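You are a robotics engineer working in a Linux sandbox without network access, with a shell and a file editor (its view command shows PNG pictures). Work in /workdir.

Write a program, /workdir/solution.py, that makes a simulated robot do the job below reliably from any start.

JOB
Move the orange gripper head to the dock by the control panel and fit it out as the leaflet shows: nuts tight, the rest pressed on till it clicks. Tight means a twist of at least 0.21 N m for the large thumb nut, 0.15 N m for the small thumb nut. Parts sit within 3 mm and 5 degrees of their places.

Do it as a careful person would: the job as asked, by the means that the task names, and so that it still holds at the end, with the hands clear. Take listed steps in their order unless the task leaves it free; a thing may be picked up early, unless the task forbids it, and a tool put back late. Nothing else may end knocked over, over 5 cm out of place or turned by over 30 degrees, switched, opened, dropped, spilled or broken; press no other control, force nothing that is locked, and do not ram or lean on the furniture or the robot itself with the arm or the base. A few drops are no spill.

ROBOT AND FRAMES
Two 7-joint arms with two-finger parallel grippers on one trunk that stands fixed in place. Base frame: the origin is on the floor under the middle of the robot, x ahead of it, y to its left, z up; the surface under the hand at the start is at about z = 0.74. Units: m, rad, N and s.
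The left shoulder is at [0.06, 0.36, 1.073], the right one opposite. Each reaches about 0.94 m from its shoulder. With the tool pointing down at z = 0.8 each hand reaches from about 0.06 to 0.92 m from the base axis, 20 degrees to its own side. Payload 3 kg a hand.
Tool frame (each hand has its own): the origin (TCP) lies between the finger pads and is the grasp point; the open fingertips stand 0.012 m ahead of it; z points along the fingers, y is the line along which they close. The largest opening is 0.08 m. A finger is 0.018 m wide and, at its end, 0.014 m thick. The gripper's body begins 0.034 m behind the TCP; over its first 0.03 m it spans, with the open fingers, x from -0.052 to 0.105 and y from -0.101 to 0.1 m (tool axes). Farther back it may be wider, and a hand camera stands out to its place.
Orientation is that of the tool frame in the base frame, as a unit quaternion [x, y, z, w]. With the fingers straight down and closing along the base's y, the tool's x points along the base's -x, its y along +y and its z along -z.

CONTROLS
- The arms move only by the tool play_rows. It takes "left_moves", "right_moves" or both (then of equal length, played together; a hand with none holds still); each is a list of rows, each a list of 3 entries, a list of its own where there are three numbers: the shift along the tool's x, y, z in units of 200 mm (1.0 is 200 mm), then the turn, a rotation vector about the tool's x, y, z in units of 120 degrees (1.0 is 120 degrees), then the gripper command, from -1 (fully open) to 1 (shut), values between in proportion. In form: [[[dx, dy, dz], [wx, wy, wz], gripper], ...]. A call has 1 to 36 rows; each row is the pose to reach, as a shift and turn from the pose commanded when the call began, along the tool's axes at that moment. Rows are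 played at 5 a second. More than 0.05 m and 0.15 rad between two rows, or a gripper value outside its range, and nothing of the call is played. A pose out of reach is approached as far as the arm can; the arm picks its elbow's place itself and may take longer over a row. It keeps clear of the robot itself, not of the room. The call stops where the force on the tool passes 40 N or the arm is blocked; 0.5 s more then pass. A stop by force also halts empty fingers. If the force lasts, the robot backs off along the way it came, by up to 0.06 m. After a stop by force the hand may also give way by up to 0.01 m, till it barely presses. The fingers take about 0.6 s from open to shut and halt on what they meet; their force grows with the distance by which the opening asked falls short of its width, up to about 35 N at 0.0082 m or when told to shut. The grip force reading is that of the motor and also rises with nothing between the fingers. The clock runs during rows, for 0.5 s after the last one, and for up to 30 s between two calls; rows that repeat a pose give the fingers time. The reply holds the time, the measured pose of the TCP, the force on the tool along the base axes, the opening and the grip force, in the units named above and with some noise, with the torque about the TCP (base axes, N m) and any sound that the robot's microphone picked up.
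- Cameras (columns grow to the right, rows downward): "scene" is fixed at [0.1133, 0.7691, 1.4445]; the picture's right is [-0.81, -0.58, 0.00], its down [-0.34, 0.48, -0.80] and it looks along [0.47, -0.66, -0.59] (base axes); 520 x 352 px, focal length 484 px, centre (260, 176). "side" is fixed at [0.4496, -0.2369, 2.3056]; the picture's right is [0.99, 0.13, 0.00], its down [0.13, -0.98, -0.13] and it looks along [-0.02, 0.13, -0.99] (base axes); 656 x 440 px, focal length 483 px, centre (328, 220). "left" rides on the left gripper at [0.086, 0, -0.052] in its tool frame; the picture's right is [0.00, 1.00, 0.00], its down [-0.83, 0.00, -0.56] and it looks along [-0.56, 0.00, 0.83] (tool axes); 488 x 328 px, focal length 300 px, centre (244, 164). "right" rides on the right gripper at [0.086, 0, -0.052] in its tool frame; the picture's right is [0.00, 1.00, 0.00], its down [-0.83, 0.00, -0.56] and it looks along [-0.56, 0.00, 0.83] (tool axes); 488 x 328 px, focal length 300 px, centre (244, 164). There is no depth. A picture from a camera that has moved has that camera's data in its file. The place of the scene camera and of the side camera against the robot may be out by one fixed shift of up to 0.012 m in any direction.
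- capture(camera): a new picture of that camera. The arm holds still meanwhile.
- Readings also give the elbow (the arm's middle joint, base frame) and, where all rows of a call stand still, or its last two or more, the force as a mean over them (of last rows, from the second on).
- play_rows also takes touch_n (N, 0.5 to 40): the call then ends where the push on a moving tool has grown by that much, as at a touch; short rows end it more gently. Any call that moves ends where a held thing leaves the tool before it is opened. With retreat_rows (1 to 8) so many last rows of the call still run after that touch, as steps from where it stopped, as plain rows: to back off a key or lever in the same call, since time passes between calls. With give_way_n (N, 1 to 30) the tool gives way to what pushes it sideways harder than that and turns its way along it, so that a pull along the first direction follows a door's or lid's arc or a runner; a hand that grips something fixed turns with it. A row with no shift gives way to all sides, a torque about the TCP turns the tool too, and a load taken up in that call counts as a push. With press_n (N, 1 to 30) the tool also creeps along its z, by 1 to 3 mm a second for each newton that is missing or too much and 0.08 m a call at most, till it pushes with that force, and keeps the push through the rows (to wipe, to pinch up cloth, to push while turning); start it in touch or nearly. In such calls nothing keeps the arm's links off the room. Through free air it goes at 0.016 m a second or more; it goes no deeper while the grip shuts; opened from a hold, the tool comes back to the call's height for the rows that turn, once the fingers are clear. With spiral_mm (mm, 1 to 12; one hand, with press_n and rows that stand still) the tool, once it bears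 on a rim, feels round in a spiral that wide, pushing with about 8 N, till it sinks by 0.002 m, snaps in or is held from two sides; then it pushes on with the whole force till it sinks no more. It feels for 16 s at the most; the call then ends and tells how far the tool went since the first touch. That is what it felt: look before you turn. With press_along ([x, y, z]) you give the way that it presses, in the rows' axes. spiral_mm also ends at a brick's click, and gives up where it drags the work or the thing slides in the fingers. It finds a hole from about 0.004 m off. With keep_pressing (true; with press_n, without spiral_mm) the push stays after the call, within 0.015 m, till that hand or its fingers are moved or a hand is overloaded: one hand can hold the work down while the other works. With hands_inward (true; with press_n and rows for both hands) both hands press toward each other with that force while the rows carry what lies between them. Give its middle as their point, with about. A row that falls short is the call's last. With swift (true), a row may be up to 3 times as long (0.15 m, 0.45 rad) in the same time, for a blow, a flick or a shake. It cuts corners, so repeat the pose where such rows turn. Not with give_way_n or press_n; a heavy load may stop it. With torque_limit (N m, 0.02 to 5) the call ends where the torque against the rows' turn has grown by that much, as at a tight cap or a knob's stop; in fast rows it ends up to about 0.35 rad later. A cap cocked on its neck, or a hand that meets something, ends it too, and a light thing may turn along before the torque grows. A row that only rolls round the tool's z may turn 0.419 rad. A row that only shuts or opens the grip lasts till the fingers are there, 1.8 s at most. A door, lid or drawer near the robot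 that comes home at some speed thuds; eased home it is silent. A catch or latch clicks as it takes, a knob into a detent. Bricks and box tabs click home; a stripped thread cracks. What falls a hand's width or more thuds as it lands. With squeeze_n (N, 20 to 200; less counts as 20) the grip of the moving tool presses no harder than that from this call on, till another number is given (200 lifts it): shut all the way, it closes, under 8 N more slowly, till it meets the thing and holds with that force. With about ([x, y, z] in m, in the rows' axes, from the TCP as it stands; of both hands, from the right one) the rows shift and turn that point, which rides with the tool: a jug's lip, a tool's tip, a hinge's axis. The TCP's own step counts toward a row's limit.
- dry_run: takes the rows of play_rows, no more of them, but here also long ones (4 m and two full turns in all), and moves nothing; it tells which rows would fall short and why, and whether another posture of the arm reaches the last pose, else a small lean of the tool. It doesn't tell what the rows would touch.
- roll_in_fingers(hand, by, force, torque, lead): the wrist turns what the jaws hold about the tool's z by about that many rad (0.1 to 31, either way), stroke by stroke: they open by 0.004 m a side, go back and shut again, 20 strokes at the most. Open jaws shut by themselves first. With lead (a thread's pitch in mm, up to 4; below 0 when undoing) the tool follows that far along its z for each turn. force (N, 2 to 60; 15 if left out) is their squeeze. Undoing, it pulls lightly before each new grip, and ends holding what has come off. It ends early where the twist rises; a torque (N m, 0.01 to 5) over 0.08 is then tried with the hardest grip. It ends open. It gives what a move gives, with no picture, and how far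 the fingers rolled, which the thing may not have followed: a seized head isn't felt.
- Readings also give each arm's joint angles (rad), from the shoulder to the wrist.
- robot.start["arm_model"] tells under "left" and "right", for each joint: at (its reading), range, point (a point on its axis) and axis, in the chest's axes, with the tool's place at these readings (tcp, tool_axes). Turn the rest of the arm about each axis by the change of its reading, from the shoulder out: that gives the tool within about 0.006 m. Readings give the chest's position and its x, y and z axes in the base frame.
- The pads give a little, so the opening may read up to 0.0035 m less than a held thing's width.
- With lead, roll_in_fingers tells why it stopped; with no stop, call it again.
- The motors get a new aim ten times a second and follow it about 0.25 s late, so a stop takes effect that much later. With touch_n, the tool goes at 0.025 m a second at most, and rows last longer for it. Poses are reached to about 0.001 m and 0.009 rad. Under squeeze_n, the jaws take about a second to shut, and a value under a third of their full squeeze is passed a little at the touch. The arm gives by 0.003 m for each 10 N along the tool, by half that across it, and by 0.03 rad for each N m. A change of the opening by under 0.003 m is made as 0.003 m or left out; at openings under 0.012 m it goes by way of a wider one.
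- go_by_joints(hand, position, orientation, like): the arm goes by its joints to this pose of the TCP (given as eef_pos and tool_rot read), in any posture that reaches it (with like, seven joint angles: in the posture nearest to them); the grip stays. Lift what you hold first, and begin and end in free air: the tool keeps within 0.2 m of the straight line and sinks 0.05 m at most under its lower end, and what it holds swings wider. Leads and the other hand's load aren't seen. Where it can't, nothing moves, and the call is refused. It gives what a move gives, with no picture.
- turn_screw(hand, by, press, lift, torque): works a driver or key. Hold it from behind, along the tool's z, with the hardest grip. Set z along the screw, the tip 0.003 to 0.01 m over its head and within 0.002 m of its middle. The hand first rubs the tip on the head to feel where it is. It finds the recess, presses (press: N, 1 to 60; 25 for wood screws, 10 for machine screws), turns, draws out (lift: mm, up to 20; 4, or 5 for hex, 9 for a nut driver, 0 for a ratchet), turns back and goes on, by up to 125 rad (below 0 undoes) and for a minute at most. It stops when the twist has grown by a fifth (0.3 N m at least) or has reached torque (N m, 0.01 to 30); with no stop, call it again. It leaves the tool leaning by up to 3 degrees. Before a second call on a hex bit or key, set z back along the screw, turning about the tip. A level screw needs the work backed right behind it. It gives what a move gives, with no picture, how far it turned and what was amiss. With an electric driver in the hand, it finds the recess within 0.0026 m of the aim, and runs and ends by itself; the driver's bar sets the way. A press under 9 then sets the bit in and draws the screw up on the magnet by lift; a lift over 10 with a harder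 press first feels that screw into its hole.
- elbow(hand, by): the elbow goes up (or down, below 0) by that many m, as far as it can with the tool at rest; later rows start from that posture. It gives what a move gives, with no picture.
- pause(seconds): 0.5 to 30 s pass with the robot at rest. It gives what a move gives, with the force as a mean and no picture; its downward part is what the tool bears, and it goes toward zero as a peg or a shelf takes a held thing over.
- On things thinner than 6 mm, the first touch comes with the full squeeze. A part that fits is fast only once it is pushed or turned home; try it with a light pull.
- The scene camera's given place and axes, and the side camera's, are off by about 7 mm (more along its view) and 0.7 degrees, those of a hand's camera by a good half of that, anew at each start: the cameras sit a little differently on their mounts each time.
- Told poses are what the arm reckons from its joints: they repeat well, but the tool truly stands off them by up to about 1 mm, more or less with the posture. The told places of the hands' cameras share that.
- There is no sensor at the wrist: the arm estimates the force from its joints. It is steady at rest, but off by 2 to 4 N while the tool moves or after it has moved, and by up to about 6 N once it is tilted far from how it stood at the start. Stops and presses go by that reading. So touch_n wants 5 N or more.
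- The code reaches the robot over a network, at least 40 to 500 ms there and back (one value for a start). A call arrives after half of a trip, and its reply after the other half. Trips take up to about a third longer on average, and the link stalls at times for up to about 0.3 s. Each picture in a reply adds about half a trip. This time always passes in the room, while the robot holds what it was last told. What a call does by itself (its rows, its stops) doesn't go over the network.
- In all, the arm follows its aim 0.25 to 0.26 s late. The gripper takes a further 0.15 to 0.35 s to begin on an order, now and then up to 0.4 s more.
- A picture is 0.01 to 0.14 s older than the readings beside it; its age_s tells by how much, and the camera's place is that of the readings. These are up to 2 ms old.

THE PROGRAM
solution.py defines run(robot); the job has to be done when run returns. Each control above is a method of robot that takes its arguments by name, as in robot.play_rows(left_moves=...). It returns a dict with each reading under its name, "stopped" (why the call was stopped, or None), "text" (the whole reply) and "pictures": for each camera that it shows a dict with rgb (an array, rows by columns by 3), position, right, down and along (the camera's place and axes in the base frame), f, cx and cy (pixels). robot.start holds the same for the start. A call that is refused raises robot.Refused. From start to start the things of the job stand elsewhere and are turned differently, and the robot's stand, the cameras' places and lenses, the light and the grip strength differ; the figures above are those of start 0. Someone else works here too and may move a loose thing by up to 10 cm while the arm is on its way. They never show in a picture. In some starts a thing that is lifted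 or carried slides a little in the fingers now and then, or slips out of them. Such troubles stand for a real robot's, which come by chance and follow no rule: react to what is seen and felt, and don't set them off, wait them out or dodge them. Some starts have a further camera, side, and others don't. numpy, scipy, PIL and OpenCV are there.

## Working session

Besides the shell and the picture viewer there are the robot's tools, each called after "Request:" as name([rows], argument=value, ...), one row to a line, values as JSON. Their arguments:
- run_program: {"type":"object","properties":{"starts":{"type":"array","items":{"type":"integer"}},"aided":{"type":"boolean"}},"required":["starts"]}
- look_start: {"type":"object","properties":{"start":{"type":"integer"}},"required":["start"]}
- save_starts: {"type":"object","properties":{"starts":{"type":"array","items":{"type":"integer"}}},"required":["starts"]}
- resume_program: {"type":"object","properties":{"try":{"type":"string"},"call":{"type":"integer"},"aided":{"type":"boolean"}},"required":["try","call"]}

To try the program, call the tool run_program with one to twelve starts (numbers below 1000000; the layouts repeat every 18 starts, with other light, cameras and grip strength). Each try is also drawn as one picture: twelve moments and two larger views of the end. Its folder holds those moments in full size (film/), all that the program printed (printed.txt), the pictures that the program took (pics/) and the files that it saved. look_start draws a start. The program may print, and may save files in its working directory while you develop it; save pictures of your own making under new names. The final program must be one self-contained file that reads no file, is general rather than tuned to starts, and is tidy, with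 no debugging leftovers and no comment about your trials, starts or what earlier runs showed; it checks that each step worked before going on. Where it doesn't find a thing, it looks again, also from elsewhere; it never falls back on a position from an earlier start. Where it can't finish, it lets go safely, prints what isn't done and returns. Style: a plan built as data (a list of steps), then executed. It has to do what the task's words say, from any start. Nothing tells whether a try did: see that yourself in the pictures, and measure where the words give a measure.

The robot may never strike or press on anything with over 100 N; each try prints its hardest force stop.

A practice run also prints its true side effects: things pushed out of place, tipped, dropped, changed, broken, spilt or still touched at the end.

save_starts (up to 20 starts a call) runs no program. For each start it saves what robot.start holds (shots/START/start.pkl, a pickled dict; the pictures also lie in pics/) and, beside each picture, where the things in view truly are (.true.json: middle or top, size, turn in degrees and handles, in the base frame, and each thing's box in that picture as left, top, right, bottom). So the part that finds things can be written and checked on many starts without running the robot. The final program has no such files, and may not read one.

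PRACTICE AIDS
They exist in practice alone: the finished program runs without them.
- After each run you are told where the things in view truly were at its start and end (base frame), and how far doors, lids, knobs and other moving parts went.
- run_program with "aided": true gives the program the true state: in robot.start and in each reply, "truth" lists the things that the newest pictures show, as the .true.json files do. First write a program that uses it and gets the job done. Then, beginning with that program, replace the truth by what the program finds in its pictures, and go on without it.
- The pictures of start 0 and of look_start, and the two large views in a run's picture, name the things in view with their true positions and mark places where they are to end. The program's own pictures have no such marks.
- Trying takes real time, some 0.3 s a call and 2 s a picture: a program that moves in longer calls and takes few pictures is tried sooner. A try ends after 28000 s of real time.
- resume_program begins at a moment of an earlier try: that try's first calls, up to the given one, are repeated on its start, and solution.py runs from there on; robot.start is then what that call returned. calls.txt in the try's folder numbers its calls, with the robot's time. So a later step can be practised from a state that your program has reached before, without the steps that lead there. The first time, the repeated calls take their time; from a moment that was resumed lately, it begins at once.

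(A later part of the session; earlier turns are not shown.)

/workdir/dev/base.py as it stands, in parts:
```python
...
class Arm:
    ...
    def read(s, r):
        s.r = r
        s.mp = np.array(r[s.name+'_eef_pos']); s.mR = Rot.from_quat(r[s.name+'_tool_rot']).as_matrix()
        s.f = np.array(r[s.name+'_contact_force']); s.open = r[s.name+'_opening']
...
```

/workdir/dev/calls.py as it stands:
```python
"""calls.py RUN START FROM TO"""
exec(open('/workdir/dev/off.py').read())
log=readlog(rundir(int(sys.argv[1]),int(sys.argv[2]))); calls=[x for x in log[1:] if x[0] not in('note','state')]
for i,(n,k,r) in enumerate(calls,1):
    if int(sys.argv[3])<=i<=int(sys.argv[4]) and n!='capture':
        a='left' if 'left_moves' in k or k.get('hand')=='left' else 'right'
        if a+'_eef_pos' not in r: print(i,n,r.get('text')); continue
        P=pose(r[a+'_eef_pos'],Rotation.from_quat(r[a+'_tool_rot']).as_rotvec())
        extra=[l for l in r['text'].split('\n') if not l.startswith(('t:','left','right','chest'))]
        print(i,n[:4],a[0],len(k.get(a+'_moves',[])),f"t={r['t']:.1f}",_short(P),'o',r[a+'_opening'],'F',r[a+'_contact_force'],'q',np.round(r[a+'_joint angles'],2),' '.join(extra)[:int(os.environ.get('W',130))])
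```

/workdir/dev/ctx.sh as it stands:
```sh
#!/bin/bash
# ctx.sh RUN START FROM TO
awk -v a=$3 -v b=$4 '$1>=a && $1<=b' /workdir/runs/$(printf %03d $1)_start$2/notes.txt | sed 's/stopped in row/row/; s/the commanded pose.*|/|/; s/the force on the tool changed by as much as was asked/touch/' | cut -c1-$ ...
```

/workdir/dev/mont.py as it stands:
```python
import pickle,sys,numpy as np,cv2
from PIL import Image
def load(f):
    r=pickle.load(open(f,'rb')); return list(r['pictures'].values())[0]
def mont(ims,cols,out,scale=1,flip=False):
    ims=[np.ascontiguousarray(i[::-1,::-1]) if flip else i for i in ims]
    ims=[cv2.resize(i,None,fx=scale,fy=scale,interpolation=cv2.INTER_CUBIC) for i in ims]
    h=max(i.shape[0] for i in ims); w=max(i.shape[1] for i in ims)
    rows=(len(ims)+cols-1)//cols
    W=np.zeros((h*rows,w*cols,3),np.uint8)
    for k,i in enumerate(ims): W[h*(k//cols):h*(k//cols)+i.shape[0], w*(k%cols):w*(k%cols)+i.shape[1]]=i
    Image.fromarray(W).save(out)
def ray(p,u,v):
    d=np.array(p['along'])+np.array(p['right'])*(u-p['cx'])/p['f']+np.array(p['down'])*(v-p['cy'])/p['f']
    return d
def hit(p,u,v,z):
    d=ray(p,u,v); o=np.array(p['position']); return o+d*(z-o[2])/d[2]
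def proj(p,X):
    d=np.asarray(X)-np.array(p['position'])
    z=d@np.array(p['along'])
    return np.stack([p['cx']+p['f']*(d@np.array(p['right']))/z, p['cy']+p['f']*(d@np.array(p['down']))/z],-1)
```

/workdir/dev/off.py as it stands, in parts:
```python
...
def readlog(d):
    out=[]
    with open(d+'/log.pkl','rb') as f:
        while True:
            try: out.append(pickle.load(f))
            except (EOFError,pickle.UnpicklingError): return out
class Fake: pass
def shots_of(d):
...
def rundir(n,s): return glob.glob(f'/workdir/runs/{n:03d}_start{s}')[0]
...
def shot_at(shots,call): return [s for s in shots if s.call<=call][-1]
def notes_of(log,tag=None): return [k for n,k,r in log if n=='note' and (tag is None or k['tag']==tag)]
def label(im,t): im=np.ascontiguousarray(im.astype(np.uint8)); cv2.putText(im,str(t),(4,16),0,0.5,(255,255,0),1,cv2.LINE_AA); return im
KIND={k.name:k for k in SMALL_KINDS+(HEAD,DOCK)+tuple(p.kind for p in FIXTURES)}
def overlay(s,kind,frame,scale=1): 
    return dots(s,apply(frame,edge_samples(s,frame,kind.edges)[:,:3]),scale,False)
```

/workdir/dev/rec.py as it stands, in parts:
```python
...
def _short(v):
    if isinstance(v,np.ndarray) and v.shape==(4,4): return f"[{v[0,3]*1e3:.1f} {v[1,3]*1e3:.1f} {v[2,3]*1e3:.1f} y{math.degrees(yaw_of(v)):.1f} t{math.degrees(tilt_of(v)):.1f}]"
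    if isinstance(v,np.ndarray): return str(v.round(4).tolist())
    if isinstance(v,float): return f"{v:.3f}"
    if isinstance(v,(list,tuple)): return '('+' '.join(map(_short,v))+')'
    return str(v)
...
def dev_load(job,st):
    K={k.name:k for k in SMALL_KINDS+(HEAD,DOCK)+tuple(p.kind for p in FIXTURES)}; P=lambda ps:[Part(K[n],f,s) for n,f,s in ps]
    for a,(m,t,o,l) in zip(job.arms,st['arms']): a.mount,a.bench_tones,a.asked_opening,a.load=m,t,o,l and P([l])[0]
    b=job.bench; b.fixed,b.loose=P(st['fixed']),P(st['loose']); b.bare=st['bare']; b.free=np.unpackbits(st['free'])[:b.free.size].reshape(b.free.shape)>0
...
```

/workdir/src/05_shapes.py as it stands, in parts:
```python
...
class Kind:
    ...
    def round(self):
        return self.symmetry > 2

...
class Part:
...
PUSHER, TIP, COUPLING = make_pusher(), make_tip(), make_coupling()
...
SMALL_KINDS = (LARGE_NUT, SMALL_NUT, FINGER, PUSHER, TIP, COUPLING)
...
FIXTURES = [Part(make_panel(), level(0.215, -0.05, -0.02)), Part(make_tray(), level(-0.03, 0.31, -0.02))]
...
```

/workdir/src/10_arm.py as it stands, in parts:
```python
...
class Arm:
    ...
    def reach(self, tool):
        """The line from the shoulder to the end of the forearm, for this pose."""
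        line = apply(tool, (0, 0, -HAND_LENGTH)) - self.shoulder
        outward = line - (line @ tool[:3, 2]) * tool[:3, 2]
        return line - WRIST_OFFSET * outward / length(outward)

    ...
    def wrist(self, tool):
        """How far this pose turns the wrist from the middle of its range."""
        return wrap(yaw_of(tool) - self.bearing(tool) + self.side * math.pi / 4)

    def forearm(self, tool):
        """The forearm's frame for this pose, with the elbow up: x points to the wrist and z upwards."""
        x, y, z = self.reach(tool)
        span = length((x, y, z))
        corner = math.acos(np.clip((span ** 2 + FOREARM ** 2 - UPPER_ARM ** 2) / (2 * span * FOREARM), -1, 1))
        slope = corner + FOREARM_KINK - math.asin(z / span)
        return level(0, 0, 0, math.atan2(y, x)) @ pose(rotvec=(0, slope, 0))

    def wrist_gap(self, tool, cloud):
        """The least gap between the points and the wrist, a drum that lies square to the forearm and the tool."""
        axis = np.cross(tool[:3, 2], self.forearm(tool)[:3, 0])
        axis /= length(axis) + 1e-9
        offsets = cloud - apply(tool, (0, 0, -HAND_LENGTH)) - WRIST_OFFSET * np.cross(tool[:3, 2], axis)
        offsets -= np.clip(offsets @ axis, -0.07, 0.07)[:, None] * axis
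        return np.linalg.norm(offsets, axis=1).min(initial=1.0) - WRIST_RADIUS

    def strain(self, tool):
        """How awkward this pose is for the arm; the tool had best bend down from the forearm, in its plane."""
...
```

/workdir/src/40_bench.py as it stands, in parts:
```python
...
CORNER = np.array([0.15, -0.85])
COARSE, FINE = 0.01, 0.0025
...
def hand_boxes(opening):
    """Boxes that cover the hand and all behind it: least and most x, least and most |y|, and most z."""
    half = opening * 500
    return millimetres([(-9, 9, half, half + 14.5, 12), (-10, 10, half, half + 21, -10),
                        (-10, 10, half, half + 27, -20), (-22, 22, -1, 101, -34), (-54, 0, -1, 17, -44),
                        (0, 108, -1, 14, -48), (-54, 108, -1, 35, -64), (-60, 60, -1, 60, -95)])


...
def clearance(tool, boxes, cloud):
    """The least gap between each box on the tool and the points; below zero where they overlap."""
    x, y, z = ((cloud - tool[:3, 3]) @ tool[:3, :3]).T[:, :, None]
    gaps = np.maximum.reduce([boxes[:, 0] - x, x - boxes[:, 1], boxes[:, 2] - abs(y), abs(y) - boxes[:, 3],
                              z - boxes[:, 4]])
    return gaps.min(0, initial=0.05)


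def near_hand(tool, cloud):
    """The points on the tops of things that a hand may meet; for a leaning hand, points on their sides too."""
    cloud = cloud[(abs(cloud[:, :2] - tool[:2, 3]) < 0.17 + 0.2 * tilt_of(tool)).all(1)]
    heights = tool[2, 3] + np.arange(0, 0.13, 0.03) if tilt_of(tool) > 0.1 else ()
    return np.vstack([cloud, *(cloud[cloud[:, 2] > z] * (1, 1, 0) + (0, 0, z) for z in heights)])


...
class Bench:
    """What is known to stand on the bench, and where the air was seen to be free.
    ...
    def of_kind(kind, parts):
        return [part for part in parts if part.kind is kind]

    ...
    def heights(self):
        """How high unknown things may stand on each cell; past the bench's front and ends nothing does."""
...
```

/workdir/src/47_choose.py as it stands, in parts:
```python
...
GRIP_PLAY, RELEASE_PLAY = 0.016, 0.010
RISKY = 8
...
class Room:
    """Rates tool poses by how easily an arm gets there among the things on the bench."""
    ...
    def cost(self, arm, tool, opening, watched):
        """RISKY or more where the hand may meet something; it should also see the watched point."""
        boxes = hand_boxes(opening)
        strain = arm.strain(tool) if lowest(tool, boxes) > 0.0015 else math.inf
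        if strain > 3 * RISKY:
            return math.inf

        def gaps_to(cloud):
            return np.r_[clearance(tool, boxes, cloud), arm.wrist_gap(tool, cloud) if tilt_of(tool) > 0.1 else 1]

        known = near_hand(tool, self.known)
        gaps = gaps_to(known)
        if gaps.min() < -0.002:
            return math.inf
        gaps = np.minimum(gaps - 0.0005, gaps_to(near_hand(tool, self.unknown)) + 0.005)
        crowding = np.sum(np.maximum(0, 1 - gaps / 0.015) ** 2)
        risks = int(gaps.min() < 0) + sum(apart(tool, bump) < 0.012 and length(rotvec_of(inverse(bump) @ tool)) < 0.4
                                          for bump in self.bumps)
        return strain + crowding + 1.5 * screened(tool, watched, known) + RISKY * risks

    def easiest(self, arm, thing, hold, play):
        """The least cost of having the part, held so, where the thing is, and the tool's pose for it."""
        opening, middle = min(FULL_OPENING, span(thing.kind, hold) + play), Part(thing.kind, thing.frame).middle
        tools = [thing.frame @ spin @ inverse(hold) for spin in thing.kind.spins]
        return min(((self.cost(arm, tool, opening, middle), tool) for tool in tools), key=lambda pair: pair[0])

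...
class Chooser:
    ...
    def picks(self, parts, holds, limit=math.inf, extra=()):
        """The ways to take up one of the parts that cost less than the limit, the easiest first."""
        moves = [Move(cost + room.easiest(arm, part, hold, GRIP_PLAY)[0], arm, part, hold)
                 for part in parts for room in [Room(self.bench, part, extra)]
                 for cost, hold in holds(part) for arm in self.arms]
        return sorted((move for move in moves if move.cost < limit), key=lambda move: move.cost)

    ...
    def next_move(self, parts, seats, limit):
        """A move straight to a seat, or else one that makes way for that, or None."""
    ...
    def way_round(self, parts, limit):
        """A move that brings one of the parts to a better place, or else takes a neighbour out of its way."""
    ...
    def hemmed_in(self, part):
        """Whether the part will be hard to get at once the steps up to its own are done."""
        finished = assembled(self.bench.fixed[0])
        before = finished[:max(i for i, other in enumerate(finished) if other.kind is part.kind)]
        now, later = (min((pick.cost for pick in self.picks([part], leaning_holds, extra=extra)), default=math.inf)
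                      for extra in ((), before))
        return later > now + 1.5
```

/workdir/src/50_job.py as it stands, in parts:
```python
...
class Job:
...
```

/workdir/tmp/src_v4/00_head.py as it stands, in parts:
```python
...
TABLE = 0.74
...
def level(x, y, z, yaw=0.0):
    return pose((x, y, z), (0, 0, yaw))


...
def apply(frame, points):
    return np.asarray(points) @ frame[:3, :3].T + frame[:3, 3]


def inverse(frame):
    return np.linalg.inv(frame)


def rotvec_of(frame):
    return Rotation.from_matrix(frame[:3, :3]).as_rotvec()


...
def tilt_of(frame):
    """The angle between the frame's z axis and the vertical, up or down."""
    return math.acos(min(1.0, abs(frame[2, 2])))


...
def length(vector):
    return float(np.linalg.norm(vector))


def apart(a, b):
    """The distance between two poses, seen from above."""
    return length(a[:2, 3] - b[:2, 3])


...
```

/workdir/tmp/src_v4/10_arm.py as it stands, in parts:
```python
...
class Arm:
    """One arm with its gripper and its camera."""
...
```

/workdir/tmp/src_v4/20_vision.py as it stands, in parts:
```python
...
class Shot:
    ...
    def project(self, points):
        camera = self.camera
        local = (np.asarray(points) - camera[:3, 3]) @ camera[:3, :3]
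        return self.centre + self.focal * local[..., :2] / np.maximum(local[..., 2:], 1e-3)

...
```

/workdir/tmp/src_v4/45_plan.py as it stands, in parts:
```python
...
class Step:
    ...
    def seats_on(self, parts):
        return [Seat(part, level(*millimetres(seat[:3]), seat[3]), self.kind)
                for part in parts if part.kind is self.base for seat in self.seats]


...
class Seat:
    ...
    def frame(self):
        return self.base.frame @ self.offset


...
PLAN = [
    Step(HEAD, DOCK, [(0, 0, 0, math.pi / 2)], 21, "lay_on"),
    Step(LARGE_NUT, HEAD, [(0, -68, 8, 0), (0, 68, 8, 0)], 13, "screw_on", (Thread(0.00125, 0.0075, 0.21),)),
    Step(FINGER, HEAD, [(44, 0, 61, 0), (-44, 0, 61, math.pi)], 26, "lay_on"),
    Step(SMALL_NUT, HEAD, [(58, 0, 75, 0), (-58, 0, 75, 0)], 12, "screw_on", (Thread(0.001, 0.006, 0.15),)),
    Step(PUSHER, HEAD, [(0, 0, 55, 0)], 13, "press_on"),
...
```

```bash
cd /workdir; cat > tmp/t16.py <<'E'
exec(open('/workdir/dev/off.py').read())
if os.environ.get('NOWRIST'): Arm.wrist_gap=lambda s,t,c:1.0
for a in sys.argv[1:]:
    run,st=map(int,a.split(':')); log=readlog(rundir(run,st)); rb=Fake(); rb.start=log[0][2]
    job=Job(rb); dev_load(job,[r for n,k,r in log if n=='state'][0]); del log
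    b,ch=job.bench,job.chooser
    if len(b.fixed)<3: b.fixed+=[Part(p.kind,b.fixed[0].frame@p.frame) for p in FIXTURES]
    t0=time.time(); out=[]
    def shift(m,tag):
        b.loose.remove(m.part); b.loose.append(m.target); out.append(f'[{tag} {m.part.kind.name.split()[-1]} {m.arm.name[0]}{m.cost:.1f} lean{tilt_of(m.hold):.2f}]')
    for kind in SMALL_KINDS:
      for p in Bench.of_kind(kind,b.loose):
        if p in b.loose and ch.hemmed_in(p):
            m=ch.way_round([p],RISKY)
            if m is None: out.append('NOCLEAR '+p.kind.name); continue
            shift(m,'clear')
    for step in PLAN:
        seats=step.seats_on(b.fixed); n=0
        while seats:
            parts=[p for p in b.loose if p.kind is step.kind]; n+=1
            m=ch.next_move(parts,seats,RISKY) if parts else None
            if m is None and parts: out.append('DOUBT'); m=ch.next_move(parts,seats,math.inf)
            if m is None or n>12: out.append('FAIL '+step.kind.name); b.fixed+=[Part(step.kind,s.frame) for s in seats]; break
            if m.target not in seats: shift(m,'relay'); continue
            room=Room(b,m.part); c,tool=room.easiest(m.arm,m.target,m.hold,RELEASE_PLAY)
            out.append(f'{step.kind.name.split()[-1][0]}:{m.arm.name[0]}'+(f'{m.cost-c:.0f}+{c:.0f}' if m.cost>2.5 else ''))
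            b.loose.remove(m.part); b.fixed.append(Part(step.kind,m.target.frame)); seats.remove(m.target)
    print(a,'L',st%18,f'{time.time()-t0:.0f}s',' '.join(out),flush=True)
E
ls runs | tr '\n' ' '; (python3 tmp/t16.py 20:97 20:90 20:92 20:93 20:94 20:102 > tmp/o1.txt 2>&1 &) ; NOWRIST=1 python3 tmp/t16.py 20:97 20:90 20:92 20:93 20:94 20:102; sleep 15; echo; cat tmp/o1.txt
```

```text
002_start1 003_start3 004_start3 005_start0 006_start18 006_start19 006_start20 006_start21 006_start22 006_start23 007_start24 007_start25 007_start26 007_start27 007_start28 007_start29 007_start30 007_start31 007_start32 007_start33 007_start34 007_start35 008_start0 008_start12 008_start4 008_start7 009_start4 010_start4 011_start4 012_start4 013_start4 014_start36 014_start40 014_start43 014_start48 015_start43 016_start55 016_start56 016_start57 016_start59 016_start60 016_start61 016_start62 016_start63 016_start64 016_start65 016_start67 016_start70 017_start72 017_start73 017_start76 017_start78 018_start80 018_start81 018_start82 018_start83 019_start72 020_start102 020_start103 020_start106 020_start90 020_start92 020_start93 020_start94 020_start97 20:97 L 7 27s [clear pusher r0.2 lean0.00] h:l n:l n:l f:r [relay finger r1.2 lean0.00] f:l n:l [relay nut l2.9 lean0.25] n:l p:l t:l t:l t:r [relay tip l5.8 lean0.50] t:l c:r [relay coupling r3.2 lean0.35] c:l
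20:90 L 0 20s h:r n:l n:l f:r [relay finger r0.9 lean0.00] f:l n:r n:r p:l t:r t:r t:r t:r c:r DOUBT [relay coupling r27.3 lean0.35] c:l
20:92 L 2 30s h:l n:l [relay nut r0.0 lean0.00] n:l f:r [relay finger r0.1 lean0.00] f:l n:l n:l p:l t:r t:l t:r1+1 [relay tip r2.8 lean0.35] t:l c:r c:l
20:93 L 3 31s h:l n:l n:r f:r f:r n:r n:r p:l t:r t:r t:r t:l c:r [relay coupling l2.5 lean0.00] c:l
20:94 L 4 34s [clear nut l0.0 lean0.00] h:l n:l n:l f:r f:r n:r n:l [relay pusher l2.2 lean0.25] p:r t:l t:r t:r t:r c:l c:r
20:102 L 12 23s h:l n:r n:r f:r [relay finger r1.8 lean0.18] f:r n:r n:l p:l t:r t:r t:r t:r c:r c:r1+3

20:97 L 7 37s [clear pusher r0.2 lean0.00] [clear tip l4.6 lean0.35] h:l n:l n:l f:r [relay finger r1.2 lean0.00] f:l n:l [relay nut l2.8 lean0.25] n:l p:l t:l t:l t:l [relay tip r0.0 lean0.00] t:l c:r [relay coupling r3.2 lean0.35] c:l
20:90 L 0 25s h:r n:l n:l f:r [relay finger r0.9 lean0.00] f:l n:r n:r p:l t:r t:r t:r t:r c:r DOUBT [relay coupling r27.3 lean0.35] c:l
20:92 L 2 37s h:l n:l [relay nut r0.0 lean0.00] n:l f:r [relay finger r0.1 lean0.00] f:l n:l n:l p:l t:r t:l t:r1+1 [relay tip r2.8 lean0.35] t:l c:r c:l
20:93 L 3 40s h:l n:l n:r f:r f:r n:r n:r p:l t:r t:r t:r t:l c:r [relay coupling l2.5 lean0.00] c:l
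```

```bash
cd /workdir; cat > tmp/k4.py <<'E'
exec(open('/workdir/dev/off.py').read())
log=readlog(rundir(20,90)); rb=Fake(); rb.start=log[0][2]
job=Job(rb); dev_load(job,[r for n,k,r in log if n=='state' and k['call']==610][0]); del log
b,ch=job.bench,job.chooser
part=Bench.of_kind(COUPLING,b.loose)[0]; part.frame=level(.793,-.269,TABLE); room=Room(b,part)
for m in ch.picks([part],leaning_holds)[:10]:
    c,tool=room.easiest(m.arm,part,m.hold,GRIP_PLAY); bx=hand_boxes(.034)
    print(m.arm.name,round(m.cost,1),_short(tool),'strain',round(m.arm.strain(tool),1),'reach',round(length(m.arm.reach(tool)),3),'wrist',round(m.arm.wrist(tool),2),'aside/up',(tool[:3,2]@m.arm.forearm(tool)[:3,:3])[1:].round(2),
      '\n  known',(clearance(tool,bx,near_hand(tool,room.known))*1e3).round(),'unk',(clearance(tool,bx,near_hand(tool,room.unknown))*1e3).round(),m.arm.wrist_gap(tool,near_hand(tool,room.unknown)).round(3))
h=b.heights(); i,j=((np.array([.793,-.269])-CORNER)/COARSE).astype(int)
print((h[i-12:i+12,j-16:j+10]*100).round().astype(int))
E
python3 tmp/k4.py; cat tmp/o1.txt | tail -2
```

```text
right 18.9 [791.9 -273.1 768.9 y75.0 t20.1] strain 1.3 reach 0.637 wrist 0.41 aside/up [ 0.33 -0.56] 
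  known [13. 17. 18.  6. -2. 32. -1.  5.] unk [ 23.  19.  19.   4.  32.  -7. -18. -13.] 0.019
right 20.4 [792.8 -269.8 770.7 y75.0 t26.9] strain 1.6 reach 0.634 wrist 0.4 aside/up [ 0.44 -0.49] 
  known [ 9. 17. 17.  6.  2. 31.  3. 12.] unk [  9.   9.   9.  -8.  11.  -7. -18. -18.] 0.022
right 20.8 [793.7 -266.4 772.5 y75.0 t26.9] strain 1.6 reach 0.634 wrist 0.4 aside/up [ 0.43 -0.5 ] 
  known [ 7. 16. 14.  4.  1. 29.  0. 11.] unk [  9.   9.   9.  -4.  15.  -7. -18. -18.] 0.023
right 21.2 [791.9 -273.3 768.9 y75.0 t26.9] strain 1.6 reach 0.633 wrist 0.41 aside/up [ 0.44 -0.49] 
  known [12. 19. 20.  9.  4. 34.  5. 16.] unk [  9.   9.   8. -11.   7.  -7. -18. -18.] 0.021
[[ 0  0  0  0  0  0  0  0  0  0  0  0  0  0  0  0  0  0  0  0  0  0  0  0  0  0]
 [ 0  0  0  0  0  0  0  0  0  0  0  0  0  0  0  0  0  0  0  0  0  0  0  0  0  0]
 [ 0  0  0  0  0  0  0  0  0  0  0  0  0  0  0  0  0  0  0  0  0  0  0  0  0  0]
 [ 0  0  0  0  0  0  0  0  0  0  0  0  0  0  0  0  0  0  0  0  0  0  0  0  0  0]
 [ 0  0  0  0  0  0  0  0  0  0  0  0  0  0  0  0  0  0  0  0  0  0  0  0  0  0]
 [ 0  0  0  0  0  0  0  0  0  0  0  0  0  0  0  0  0  0  0  0  0  0  0  0  0  0]
 [ 0  0  0  0  0  0  0  0  0  0  0  0  0  0  0  0  0  0  0  0  0  0  0  0  0  0]
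 [ 0  0  0  0  0  0  0  4  3  0  0  0  0  0  0  0  0  0  0  0  0  0  0  0  0  0]
 [ 0 15 20 27 22 20  6  4  3  0  0  0  0  0  0  0  0  0  0  0  0  0  0  0  0  0]
 [14 18  9 27 10 12 14  8  0  0  0  0  0  0  0  0  0  0  0  0  0  0  0  0  0  0]
 [ 8 27  9 10  6 12 14  0  0  0  0  0  0  0  0  0  0  0  0  0  0  0  0  0  0  0]
 [ 8  8  9 10 10 12  0  0  0  0  0  0  0  0  0  0  0  0  0  0  0  0  0  0  0  0]
 [ 8  8  9 10 10  0  0  0  0  0  0  0  0  0  0  0  0  0  0  0  0  0  0  0  0  0]
 [ 8  8  9 10  0  0  0  0  0  0  0  0  0  0  0  0  0  0  0  0  0  0  0  0  0  0]
 [ 8  8  9  0  0  0  0  0  0  0  0  0  0  0  0  0  0  0  0  0  0  0  0  0  0  0]
 [ 8  8  9  9 10 12 12 14 12  8  0  0  0  0  0  0  0  0  0  0  0  0  0  0  0  0]
 [ 8  8  9  9 10 12 12 14 12  8  0  0  0  0  0  0  0  0  0  0  0  0  0  0  0  0]
 [ 6  8  9  9 10 10 12 14 12  0  0  0  0  0  0  0  0  0  0  0  0  0  0  0  0  0]
 [ 6  8  9  9 10 10 12 14 10  0  0  0  0  0  0  0  0  0  0  0  0  0  0  0  0  0]
 [ 6  8  9  9 10 10 12 14  0  0  0  0  0  0  0  0  0  0  0  0  0  0  0  0  0  0]
 [ 6  8  8  9  9 10  9  0  0  0  0  0  0  0  0  0  0  0  0  0  0  0  0  0  0  0]
 [ 6  8  8  9 10 10 10  0  0  0  0  0  0  0  0  0  0  0  0  0  0  0  0  0  0  0]
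 [ 6  8  8  8  8  8  0  0  0  0  0  0  0  0  0  0  0  0  0  0  0  0  0  0  0  0]
 [ 6  8  8  9  9  9  0  0  0  0  0  0  0  0  0  0  0  0  0  0  0  0  0  0  0  0]]
20:93 L 3 40s h:l n:l n:r f:r f:r n:r n:r p:l t:r t:r t:r t:l c:r [relay coupling l2.5 lean0.00] c:l
20:94 L 4 43s [clear nut l0.0 lean0.00] h:l n:l n:l f:r f:r n:r n:l [relay pusher l2.2 lean0.25] p:r t:l t:r t:r t:r c:l c:r
```

```bash
cd /workdir; python3 - <<'E'
p='src/47_choose.py'; s=open(p).read()
old=s[s.index("        gaps = gaps_to(known)"):s.index("        return strain + crowding")]
new='''        gaps = gaps_to(known) - 0.0005
        if gaps.min() < -0.0025:
            return math.inf
        doubtful = gaps_to(near_hand(tool, self.unknown)) + 0.005
        crowding = np.sum(np.maximum(0, 1 - np.minimum(gaps, doubtful) / 0.015) ** 2)
        bumped = sum(apart(tool, bump) < 0.012 and length(rotvec_of(inverse(bump) @ tool)) < 0.4 for bump in self.bumps)
        risks = int(gaps.min() < 0) + int(doubtful.min() < 0) + bumped
'''
s=s.replace(old,new); open(p,'w').write(s)
E
for f in runs/01[4-9]*/notes.txt runs/02*/notes.txt; do awk -v f=$f '/gripped:/{k=$0; n++} /left the tool/{split(k,a,"kind="); split(a[2],b," held"); printf "%s lift#%d %s\n", f, n, b[1]}' $f; done | sed 's/runs.//; s/.notes.txt//'; echo; grep -h "trouble:" runs/01[6-9]*/notes.txt runs/02*/notes.txt | sed 's/.*what=//' | sort | uniq -c | sort -rn
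```

```text
016_start55 lift#6 small thumb nut
016_start59 lift#2 large thumb nut
016_start59 lift#4 large thumb nut
016_start62 lift#6 gripper finger
016_start65 lift#2 large thumb nut
016_start65 lift#4 gripper finger
017_start72 lift#9 large thumb nut
017_start72 lift#11 blue air coupling
017_start72 lift#18 small thumb nut
017_start72 lift#19 small thumb nut
017_start73 lift#8 gripper finger
017_start78 lift#1 orange gripper head
018_start80 lift#4 gripper finger
018_start80 lift#8 small thumb nut
020_start102 lift#6 gripper finger
020_start102 lift#8 gripper finger
020_start102 lift#9 gripper finger

     17 the hand was stopped on its way
     12 the hand cannot get there
     12 the black finger tip did not click
     11 the blue air coupling does not sit in the fingers as it should
      7 no move
      6 the small thumb nut is not between the fingers
      5 the small thumb nut was not where it was expected
      5 something is in the way on the bench
      4 the large thumb nut was not where it was expected
      4 GAVE UP the hand cannot get there
      4 GAVE UP the blue air coupling does not sit in the fingers as it should
      3 the small thumb nut could not be got at
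      3 the hand met something
      3 the gripper finger was not where it was expected
      3 the blue air coupling is not seen on its seat
      3 the blue air coupling is not between the fingers
      3 the blue air coupling cannot be brought to its seat
      3 the black finger tip could not be got at
      3 GAVE UP no move
      2 the large thumb nut is not between the fingers
      2 no large thumb nut was found
      2 no blue air coupling was found
      2 GAVE UP the small thumb nut was not where it was expected
      2 GAVE UP the small thumb nut is not between the fingers
      2 GAVE UP something is in the way on the bench
      1 there is no room to put the gripper finger down
      1 there is no room to grip the small thumb nut
      1 there is no room to grip the gripper finger
      1 the small thumb nut is not where it was
      1 the small thumb nut does not sit in the fingers as it should
      1 the large thumb nut is not seen on its seat
      1 the gripper finger is not between the fingers
      1 the gripper finger could not be got at
      1 the blue air coupling was not where it was expected
      1 the blue air coupling did not click
      1 the black finger tip is not between the fingers
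      1 no black finger tip was found
      1 GAVE UP the large thumb nut was not where it was expected
      1 GAVE UP the hand was stopped on its way
      1 GAVE UP the hand met something
      1 GAVE UP the gripper finger was not where it was expected
      1 GAVE UP the blue air coupling cannot be brought to its seat
      1 GAVE UP the black finger tip did not click
      1 GAVE UP no blue air coupling was found
```

```bash
cd /workdir; W=220 bash dev/ctx.sh 17 78 50 110 | grep -v identify | head -40; W=120 python3 dev/calls.py 17 78 58 72
```

```text
50 t=73 hover: kind=gripper finger was=[544.6 -77.3 740.0 y8.5 t0.0] seen=(([544.0 -78.2 740.0 y8.3 t0.0] 0.824))
53 t=78 close: kind=gripper finger was=[544.0 -78.2 740.0 y8.3 t0.0] seen=[544.0 -78.2 740.0 y8.3 t0.0] share=0.000
54 t=80 trouble: what=the gripper finger is not between the fingers
62 t=93 examined: kind=gripper finger near=[0.544, -0.0782, 0.755] seen=None up=None score=None
76 t=121 examined: kind=gripper finger near=[0.5423, -0.176, 0.755] seen=[550.8 -174.2 740.0 y23.5 t0.0] up=1.000 score=0.824
76 t=121 move: kind=orange gripper head arm=left cost=0.893 at=[612.7 305.3 748.5 y96.3 t6.0] to=[529.8 90.6 760.0 y90.0 t0.0]
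80 t=149 hover: kind=orange gripper head was=[612.7 305.3 748.5 y96.3 t6.0] seen=(([612.5 304.4 748.5 y95.9 t6.0] 0.961))
83 t=155 close: kind=orange gripper head was=[612.5 304.4 748.5 y95.9 t6.0] seen=[612.3 304.6 748.6 y95.9 t5.9] share=0.884
86 t=159 gripped: kind=orange gripper head held=[-0.2 -0.0 49.1 y180.0 t0.1] opening=0.056
    87 play_rows: row 8 (left hand): the held thing left the tool; | thud
87 t=161 trouble: what=the hand was stopped on its way
94 t=173 move: kind=orange gripper head arm=left cost=0.016 at=[662.8 314.4 739.4 y101.0 t0.1] to=[529.8 90.6 760.0 y90.0 t0.0]
96 t=176 hover: kind=orange gripper head was=[662.8 314.4 739.4 y101.0 t0.1] seen=(([662.2 314.6 740.5 y100.9 t0.1] 0.988))
99 t=182 close: kind=orange gripper head was=[662.2 314.6 740.5 y100.9 t0.1] seen=[662.2 314.6 740.2 y100.9 t0.2] share=0.876
104 t=188 gripped: kind=orange gripper head held=[0.1 -0.0 49.1 y180.0 t0.3] opening=0.056
106 t=193 in hand: kind=orange gripper head change=[0.0, 0.0001, 0.0004] share=0.867 held=[0.1 -0.0 49.1 y180.0 t0.3] seen=[530.2 90.3 790.7 y89.7 t0.3]
59 play r 12 t=89.7 [553.1 -95.9 860.0 y118.2 t0.4] o 0.0798 F [0.2, -0.2, -0.1] q [-0.09  0.43  0.57  2.17 -0.4   0.64 -1.29] 
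61 play r 9 t=92.6 [564.3 -76.8 859.9 y-175.9 t0.2] o 0.0798 F [0.4, -2.7, 0.5] q [-0.24  0.56  0.76  2.09 -0.58  0.72 -2.31] 
63 play r 14 t=101.0 [529.6 -178.4 1012.4 y81.6 t5.6] o 0.0798 F [1.3, 0.9, 0.1] q [-0.3  -0.04  0.69  2.26 -0.06  0.97 -1.  ] 
65 play r 10 t=104.2 [543.2 -78.3 1031.1 y30.4 t25.6] o 0.0798 F [0.5, -1.1, -0.7] q [-0.06  0.44  0.71  1.64 -0.23  1.61  0.18] 
67 play r 10 t=107.3 [450.7 -42.3 1013.0 y-21.5 t5.9] o 0.0798 F [1.0, -0.5, 1.2] q [-0.09 -0.04  0.74  2.26  0.14  0.98  0.94] 
69 play r 7 t=111.1 [533.5 -156.7 859.3 y-63.2 t0.2] o 0.0798 F [0.6, -0.4, 0.4] q [-0.08  0.3   0.47  2.34 -0.26  0.54  1.69] 
71 play r 12 t=114.5 [523.0 -184.4 859.6 y23.3 t0.3] o 0.0798 F [0.9, 0.8, 0.1] q [-0.43  0.31  0.76  2.4  -0.43  0.55  0.26] 
```

```bash
cd /workdir; python3 - <<'E'
exec(open('/workdir/dev/off.py').read())
for run,st in [(20,s) for s in (90,92,93,94,97,102,103,106)]+[(18,s) for s in (80,81,82,83)]:
    log=readlog(rundir(run,st)); s=[r for n,k,r in log if n=='state'][0]
    rows,cols=np.nonzero(s['bare']); front=CORNER[0]+COARSE*np.percentile(rows,.5)
    print(st,'front',round(front,2),'y',(CORNER[1]+COARSE*np.percentile(cols,[.3,99.7])).round(2),'dock',s['fixed'][0][1][:2,3].round(2),'parts from edge',sorted(round(f[0,3]-front,2) for n,f,_ in s['loose'])[:3],'stands',[round(k['to'][0,3]-front,2) for k in notes_of(log,'relay')])
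E
```

```text
90 front 0.31 y [-0.65  0.53] dock [ 0.53 -0.06] parts from edge [np.float64(0.02), np.float64(0.06), np.float64(0.07)] stands [np.float64(0.06), np.float64(0.1), np.float64(0.1), np.float64(0.1), np.float64(0.1)]
92 front 0.41 y [-0.45  0.73] dock [0.63 0.14] parts from edge [np.float64(0.02), np.float64(0.05), np.float64(0.11)] stands [np.float64(0.1), np.float64(0.12), np.float64(0.2)]
93 front 0.26 y [-0.45  0.73] dock [0.48 0.14] parts from edge [np.float64(0.07), np.float64(0.07), np.float64(0.12)] stands [np.float64(0.31)]
94 front 0.36 y [-0.55  0.63] dock [0.58 0.04] parts from edge [np.float64(0.03), np.float64(0.05), np.float64(0.06)] stands [np.float64(0.07)]
97 front 0.46 y [-0.45  0.73] dock [0.68 0.14] parts from edge [np.float64(0.01), np.float64(0.08), np.float64(0.1)] stands [np.float64(0.07), np.float64(0.07), np.float64(0.09), np.float64(0.11), np.float64(0.15), np.float64(0.15), np.float64(0.15), np.float64(0.15)]
102 front 0.36 y [-0.65  0.53] dock [ 0.58 -0.06] parts from edge [np.float64(0.04), np.float64(0.05), np.float64(0.05)] stands [np.float64(0.07), np.float64(0.1)]
103 front 0.36 y [-0.6   0.58] dock [ 0.58 -0.01] parts from edge [np.float64(0.05), np.float64(0.06), np.float64(0.06)] stands [np.float64(0.07)]
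106 front 0.46 y [-0.45  0.73] dock [0.68 0.14] parts from edge [np.float64(0.06), np.float64(0.06), np.float64(0.07)] stands [np.float64(0.05), np.float64(0.07), np.float64(0.05), np.float64(0.07)]
80 front 0.41 y [-0.55  0.63] dock [0.63 0.04] parts from edge [np.float64(0.03), np.float64(0.07), np.float64(0.08)] stands [np.float64(0.06)]
81 front 0.26 y [-0.6   0.58] dock [ 0.48 -0.01] parts from edge [np.float64(0.02), np.float64(0.06), np.float64(0.07)] stands []
82 front 0.31 y [-0.6   0.58] dock [ 0.53 -0.01] parts from edge [np.float64(0.05), np.float64(0.07), np.float64(0.07)] stands [np.float64(0.24)]
83 front 0.36 y [-0.5   0.68] dock [0.58 0.09] parts from edge [np.float64(-0.01), np.float64(0.02), np.float64(0.07)] stands [np.float64(0.09)]
```

```bash
cd /workdir; python3 - <<'E'
exec(open('/workdir/dev/off.py').read())
from collections import defaultdict
R=defaultdict(list)
for run,st in [(20,s) for s in (90,92,93,94,97,102,103,106)]+[(18,s) for s in (80,81,82,83)]:
    for k in notes_of(readlog(rundir(run,st))):
        if k['tag']=='seated': R['seated',k['kind']].append((k['share'],1e3*length(k['seen'][:3,3]-k['was'][:3,3]),st,k['call']))
        if k['tag']=='in hand': R['in hand',k['kind']].append((k['share'],1e3*length(k['change']),st,k['call']))
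        if k['tag']=='close': R['close',k['kind']].append((k['share'],1e3*length(k['seen'][:3,3]-k['was'][:3,3]),st,k['call']))
        if k['tag']=='base': R['base',k['kind']].append((k['share'],1e3*length(k['seen'][:3,3]-k['was'][:3,3]),st,k['call']))
for key in sorted(R):
    v=np.array(R[key]); o=v[np.argsort(v[:,0])]
    print(key,len(v),'lowest',[f'{a:.2f}@{int(c)}:{int(d)}' for a,b,c,d in o[:5]],'median',np.median(v[:,0]).round(2),'max shift',np.sort(v[:,1])[-3:].round(1))
E
```

```text
('base', 'gripper finger') 51 lowest ['0.76@83:593', '0.78@83:553', '0.78@80:606', '0.81@81:471', '0.85@83:628'] median 0.94 max shift [1.6 1.7 2.1]
('base', 'orange gripper head') 108 lowest ['0.41@103:404', '0.43@102:443', '0.44@94:570', '0.46@90:436', '0.47@90:356'] median 0.65 max shift [2.  2.1 2.5]
('close', 'black finger tip') 57 lowest ['0.71@81:464', '0.74@82:53', '0.78@106:565', '0.80@90:513', '0.81@106:549'] median 1.0 max shift [2.1 2.4 3. ]
('close', 'blue air coupling') 30 lowest ['0.60@90:616', '0.65@90:686', '0.67@97:671', '0.69@90:664', '0.69@90:642'] median 0.82 max shift [5.3 5.7 6.2]
('close', 'gripper finger') 37 lowest ['0.55@90:328', '0.66@83:304', '0.71@81:303', '0.72@81:287', '0.76@102:335'] median 0.93 max shift [3.5 3.8 3.8]
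('close', 'large thumb nut') 27 lowest ['0.00@93:78', '0.00@83:75', '0.65@81:71', '0.69@81:180', '0.69@93:100'] median 0.85 max shift [2.7 2.9 3.7]
('close', 'orange gripper head') 12 lowest ['0.81@94:71', '0.85@80:54', '0.85@93:59', '0.85@103:77', '0.87@102:62'] median 0.88 max shift [0.8 1.  1.1]
('close', 'small thumb nut') 30 lowest ['0.00@102:500', '0.64@92:416', '0.74@82:316', '0.74@102:438', '0.77@102:523'] median 0.86 max shift [1.8 2.5 3.4]
('close', 'yellow part pusher') 14 lowest ['0.47@81:448', '0.53@90:495', '0.61@80:523', '0.62@93:483', '0.67@82:442'] median 0.68 max shift [1.6 1.8 2.2]
('in hand', 'black finger tip') 59 lowest ['0.61@80:587', '0.63@94:512', '0.71@82:57', '0.72@83:532', '0.76@90:538'] median 1.0 max shift [1.4 1.4 1.6]
('in hand', 'blue air coupling') 27 lowest ['0.60@90:594', '0.60@90:708', '0.62@90:692', '0.63@83:666', '0.64@97:678'] median 0.8 max shift [1.4 1.4 2.1]
('in hand', 'gripper finger') 33 lowest ['0.82@83:309', '0.82@90:333', '0.82@81:291', '0.84@94:318', '0.84@80:337'] median 0.96 max shift [1.3 1.4 1.4]
('in hand', 'large thumb nut') 25 lowest ['0.72@103:205', '0.85@106:97', '0.85@80:185', '0.86@81:186', '0.87@83:198'] median 0.95 max shift [1.2 1.2 1.4]
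('in hand', 'orange gripper head') 12 lowest ['0.81@94:75', '0.84@103:84', '0.84@102:68', '0.85@93:65', '0.85@81:61'] median 0.85 max shift [0.9 0.9 1. ]
('in hand', 'small thumb nut') 29 lowest ['0.39@90:415', '0.43@97:442', '0.43@80:467', '0.55@83:365', '0.56@103:62'] median 0.8 max shift [1.5 1.7 1.8]
('in hand', 'yellow part pusher') 14 lowest ['0.64@103:469', '0.71@90:500', '0.71@93:487', '0.76@81:452', '0.78@97:59'] median 0.91 max shift [1.9 2.2 2.2]
('seated', 'black finger tip') 48 lowest ['0.72@82:478', '0.77@90:544', '0.78@82:534', '0.81@92:506', '0.85@90:564'] median 0.98 max shift [1.1 1.2 1.3]
('seated', 'blue air coupling') 24 lowest ['0.71@106:632', '0.71@80:634', '0.72@83:694', '0.72@94:599', '0.73@90:716'] median 0.75 max shift [1.8 2.  2.2]
('seated', 'gripper finger') 24 lowest ['0.76@103:312', '0.81@94:326', '0.85@83:317', '0.86@81:298', '0.87@83:355'] median 0.91 max shift [1.1 1.7 2.4]
('seated', 'large thumb nut') 24 lowest ['0.94@97:183', '0.94@93:203', '1.00@92:163', '1.00@90:185', '1.00@92:294'] median 1.0 max shift [1.2 1.3 1.3]
('seated', 'orange gripper head') 12 lowest ['0.90@94:81', '0.90@97:84', '0.91@93:72', '0.91@80:65', '0.92@106:85'] median 0.92 max shift [0.8 1.  2.3]
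('seated', 'small thumb nut') 24 lowest ['0.57@82:373', '0.60@102:578', '0.62@81:443', '0.67@103:457', '0.67@82:436'] median 0.77 max shift [1.3 1.4 2.5]
('seated', 'yellow part pusher') 12 lowest ['0.36@103:478', '0.50@80:536', '0.63@92:487', '0.68@97:513', '0.70@102:598'] median 0.7 max shift [1.3 1.4 1.7]
```

```bash
cd /workdir; python3 - <<'E'
exec(open('/workdir/dev/off.py').read())
ims=[]
for run,st,call,tag in [(20,103,478,'seated'),(18,80,536,'seated'),(18,81,448,'close'),(20,90,495,'close'),(20,97,442,'in hand'),(18,80,467,'in hand'),(18,82,373,'seated'),(20,102,578,'seated')]:
    arms,shots,log=shots_of(rundir(run,st)); s=shot_at(shots,call); k=[k for k in notes_of(log,tag) if k['call']==call][0]; kind=KIND[k['kind']]
    sc=3; im=overlay(s,kind,k['seen'],sc)
    u,v=(s.project(apply(k['seen'],(0,0,kind.height*.6)))*sc).astype(int); v=min(v,im.shape[0]-230)
    ims.append(label(im[max(0,v-230):v+230,u-200:u+200],f'{st}:{call} {tag}'))
mont(ims,4,'/workdir/tmp/a.png')
E
```

```text
(no output)
```

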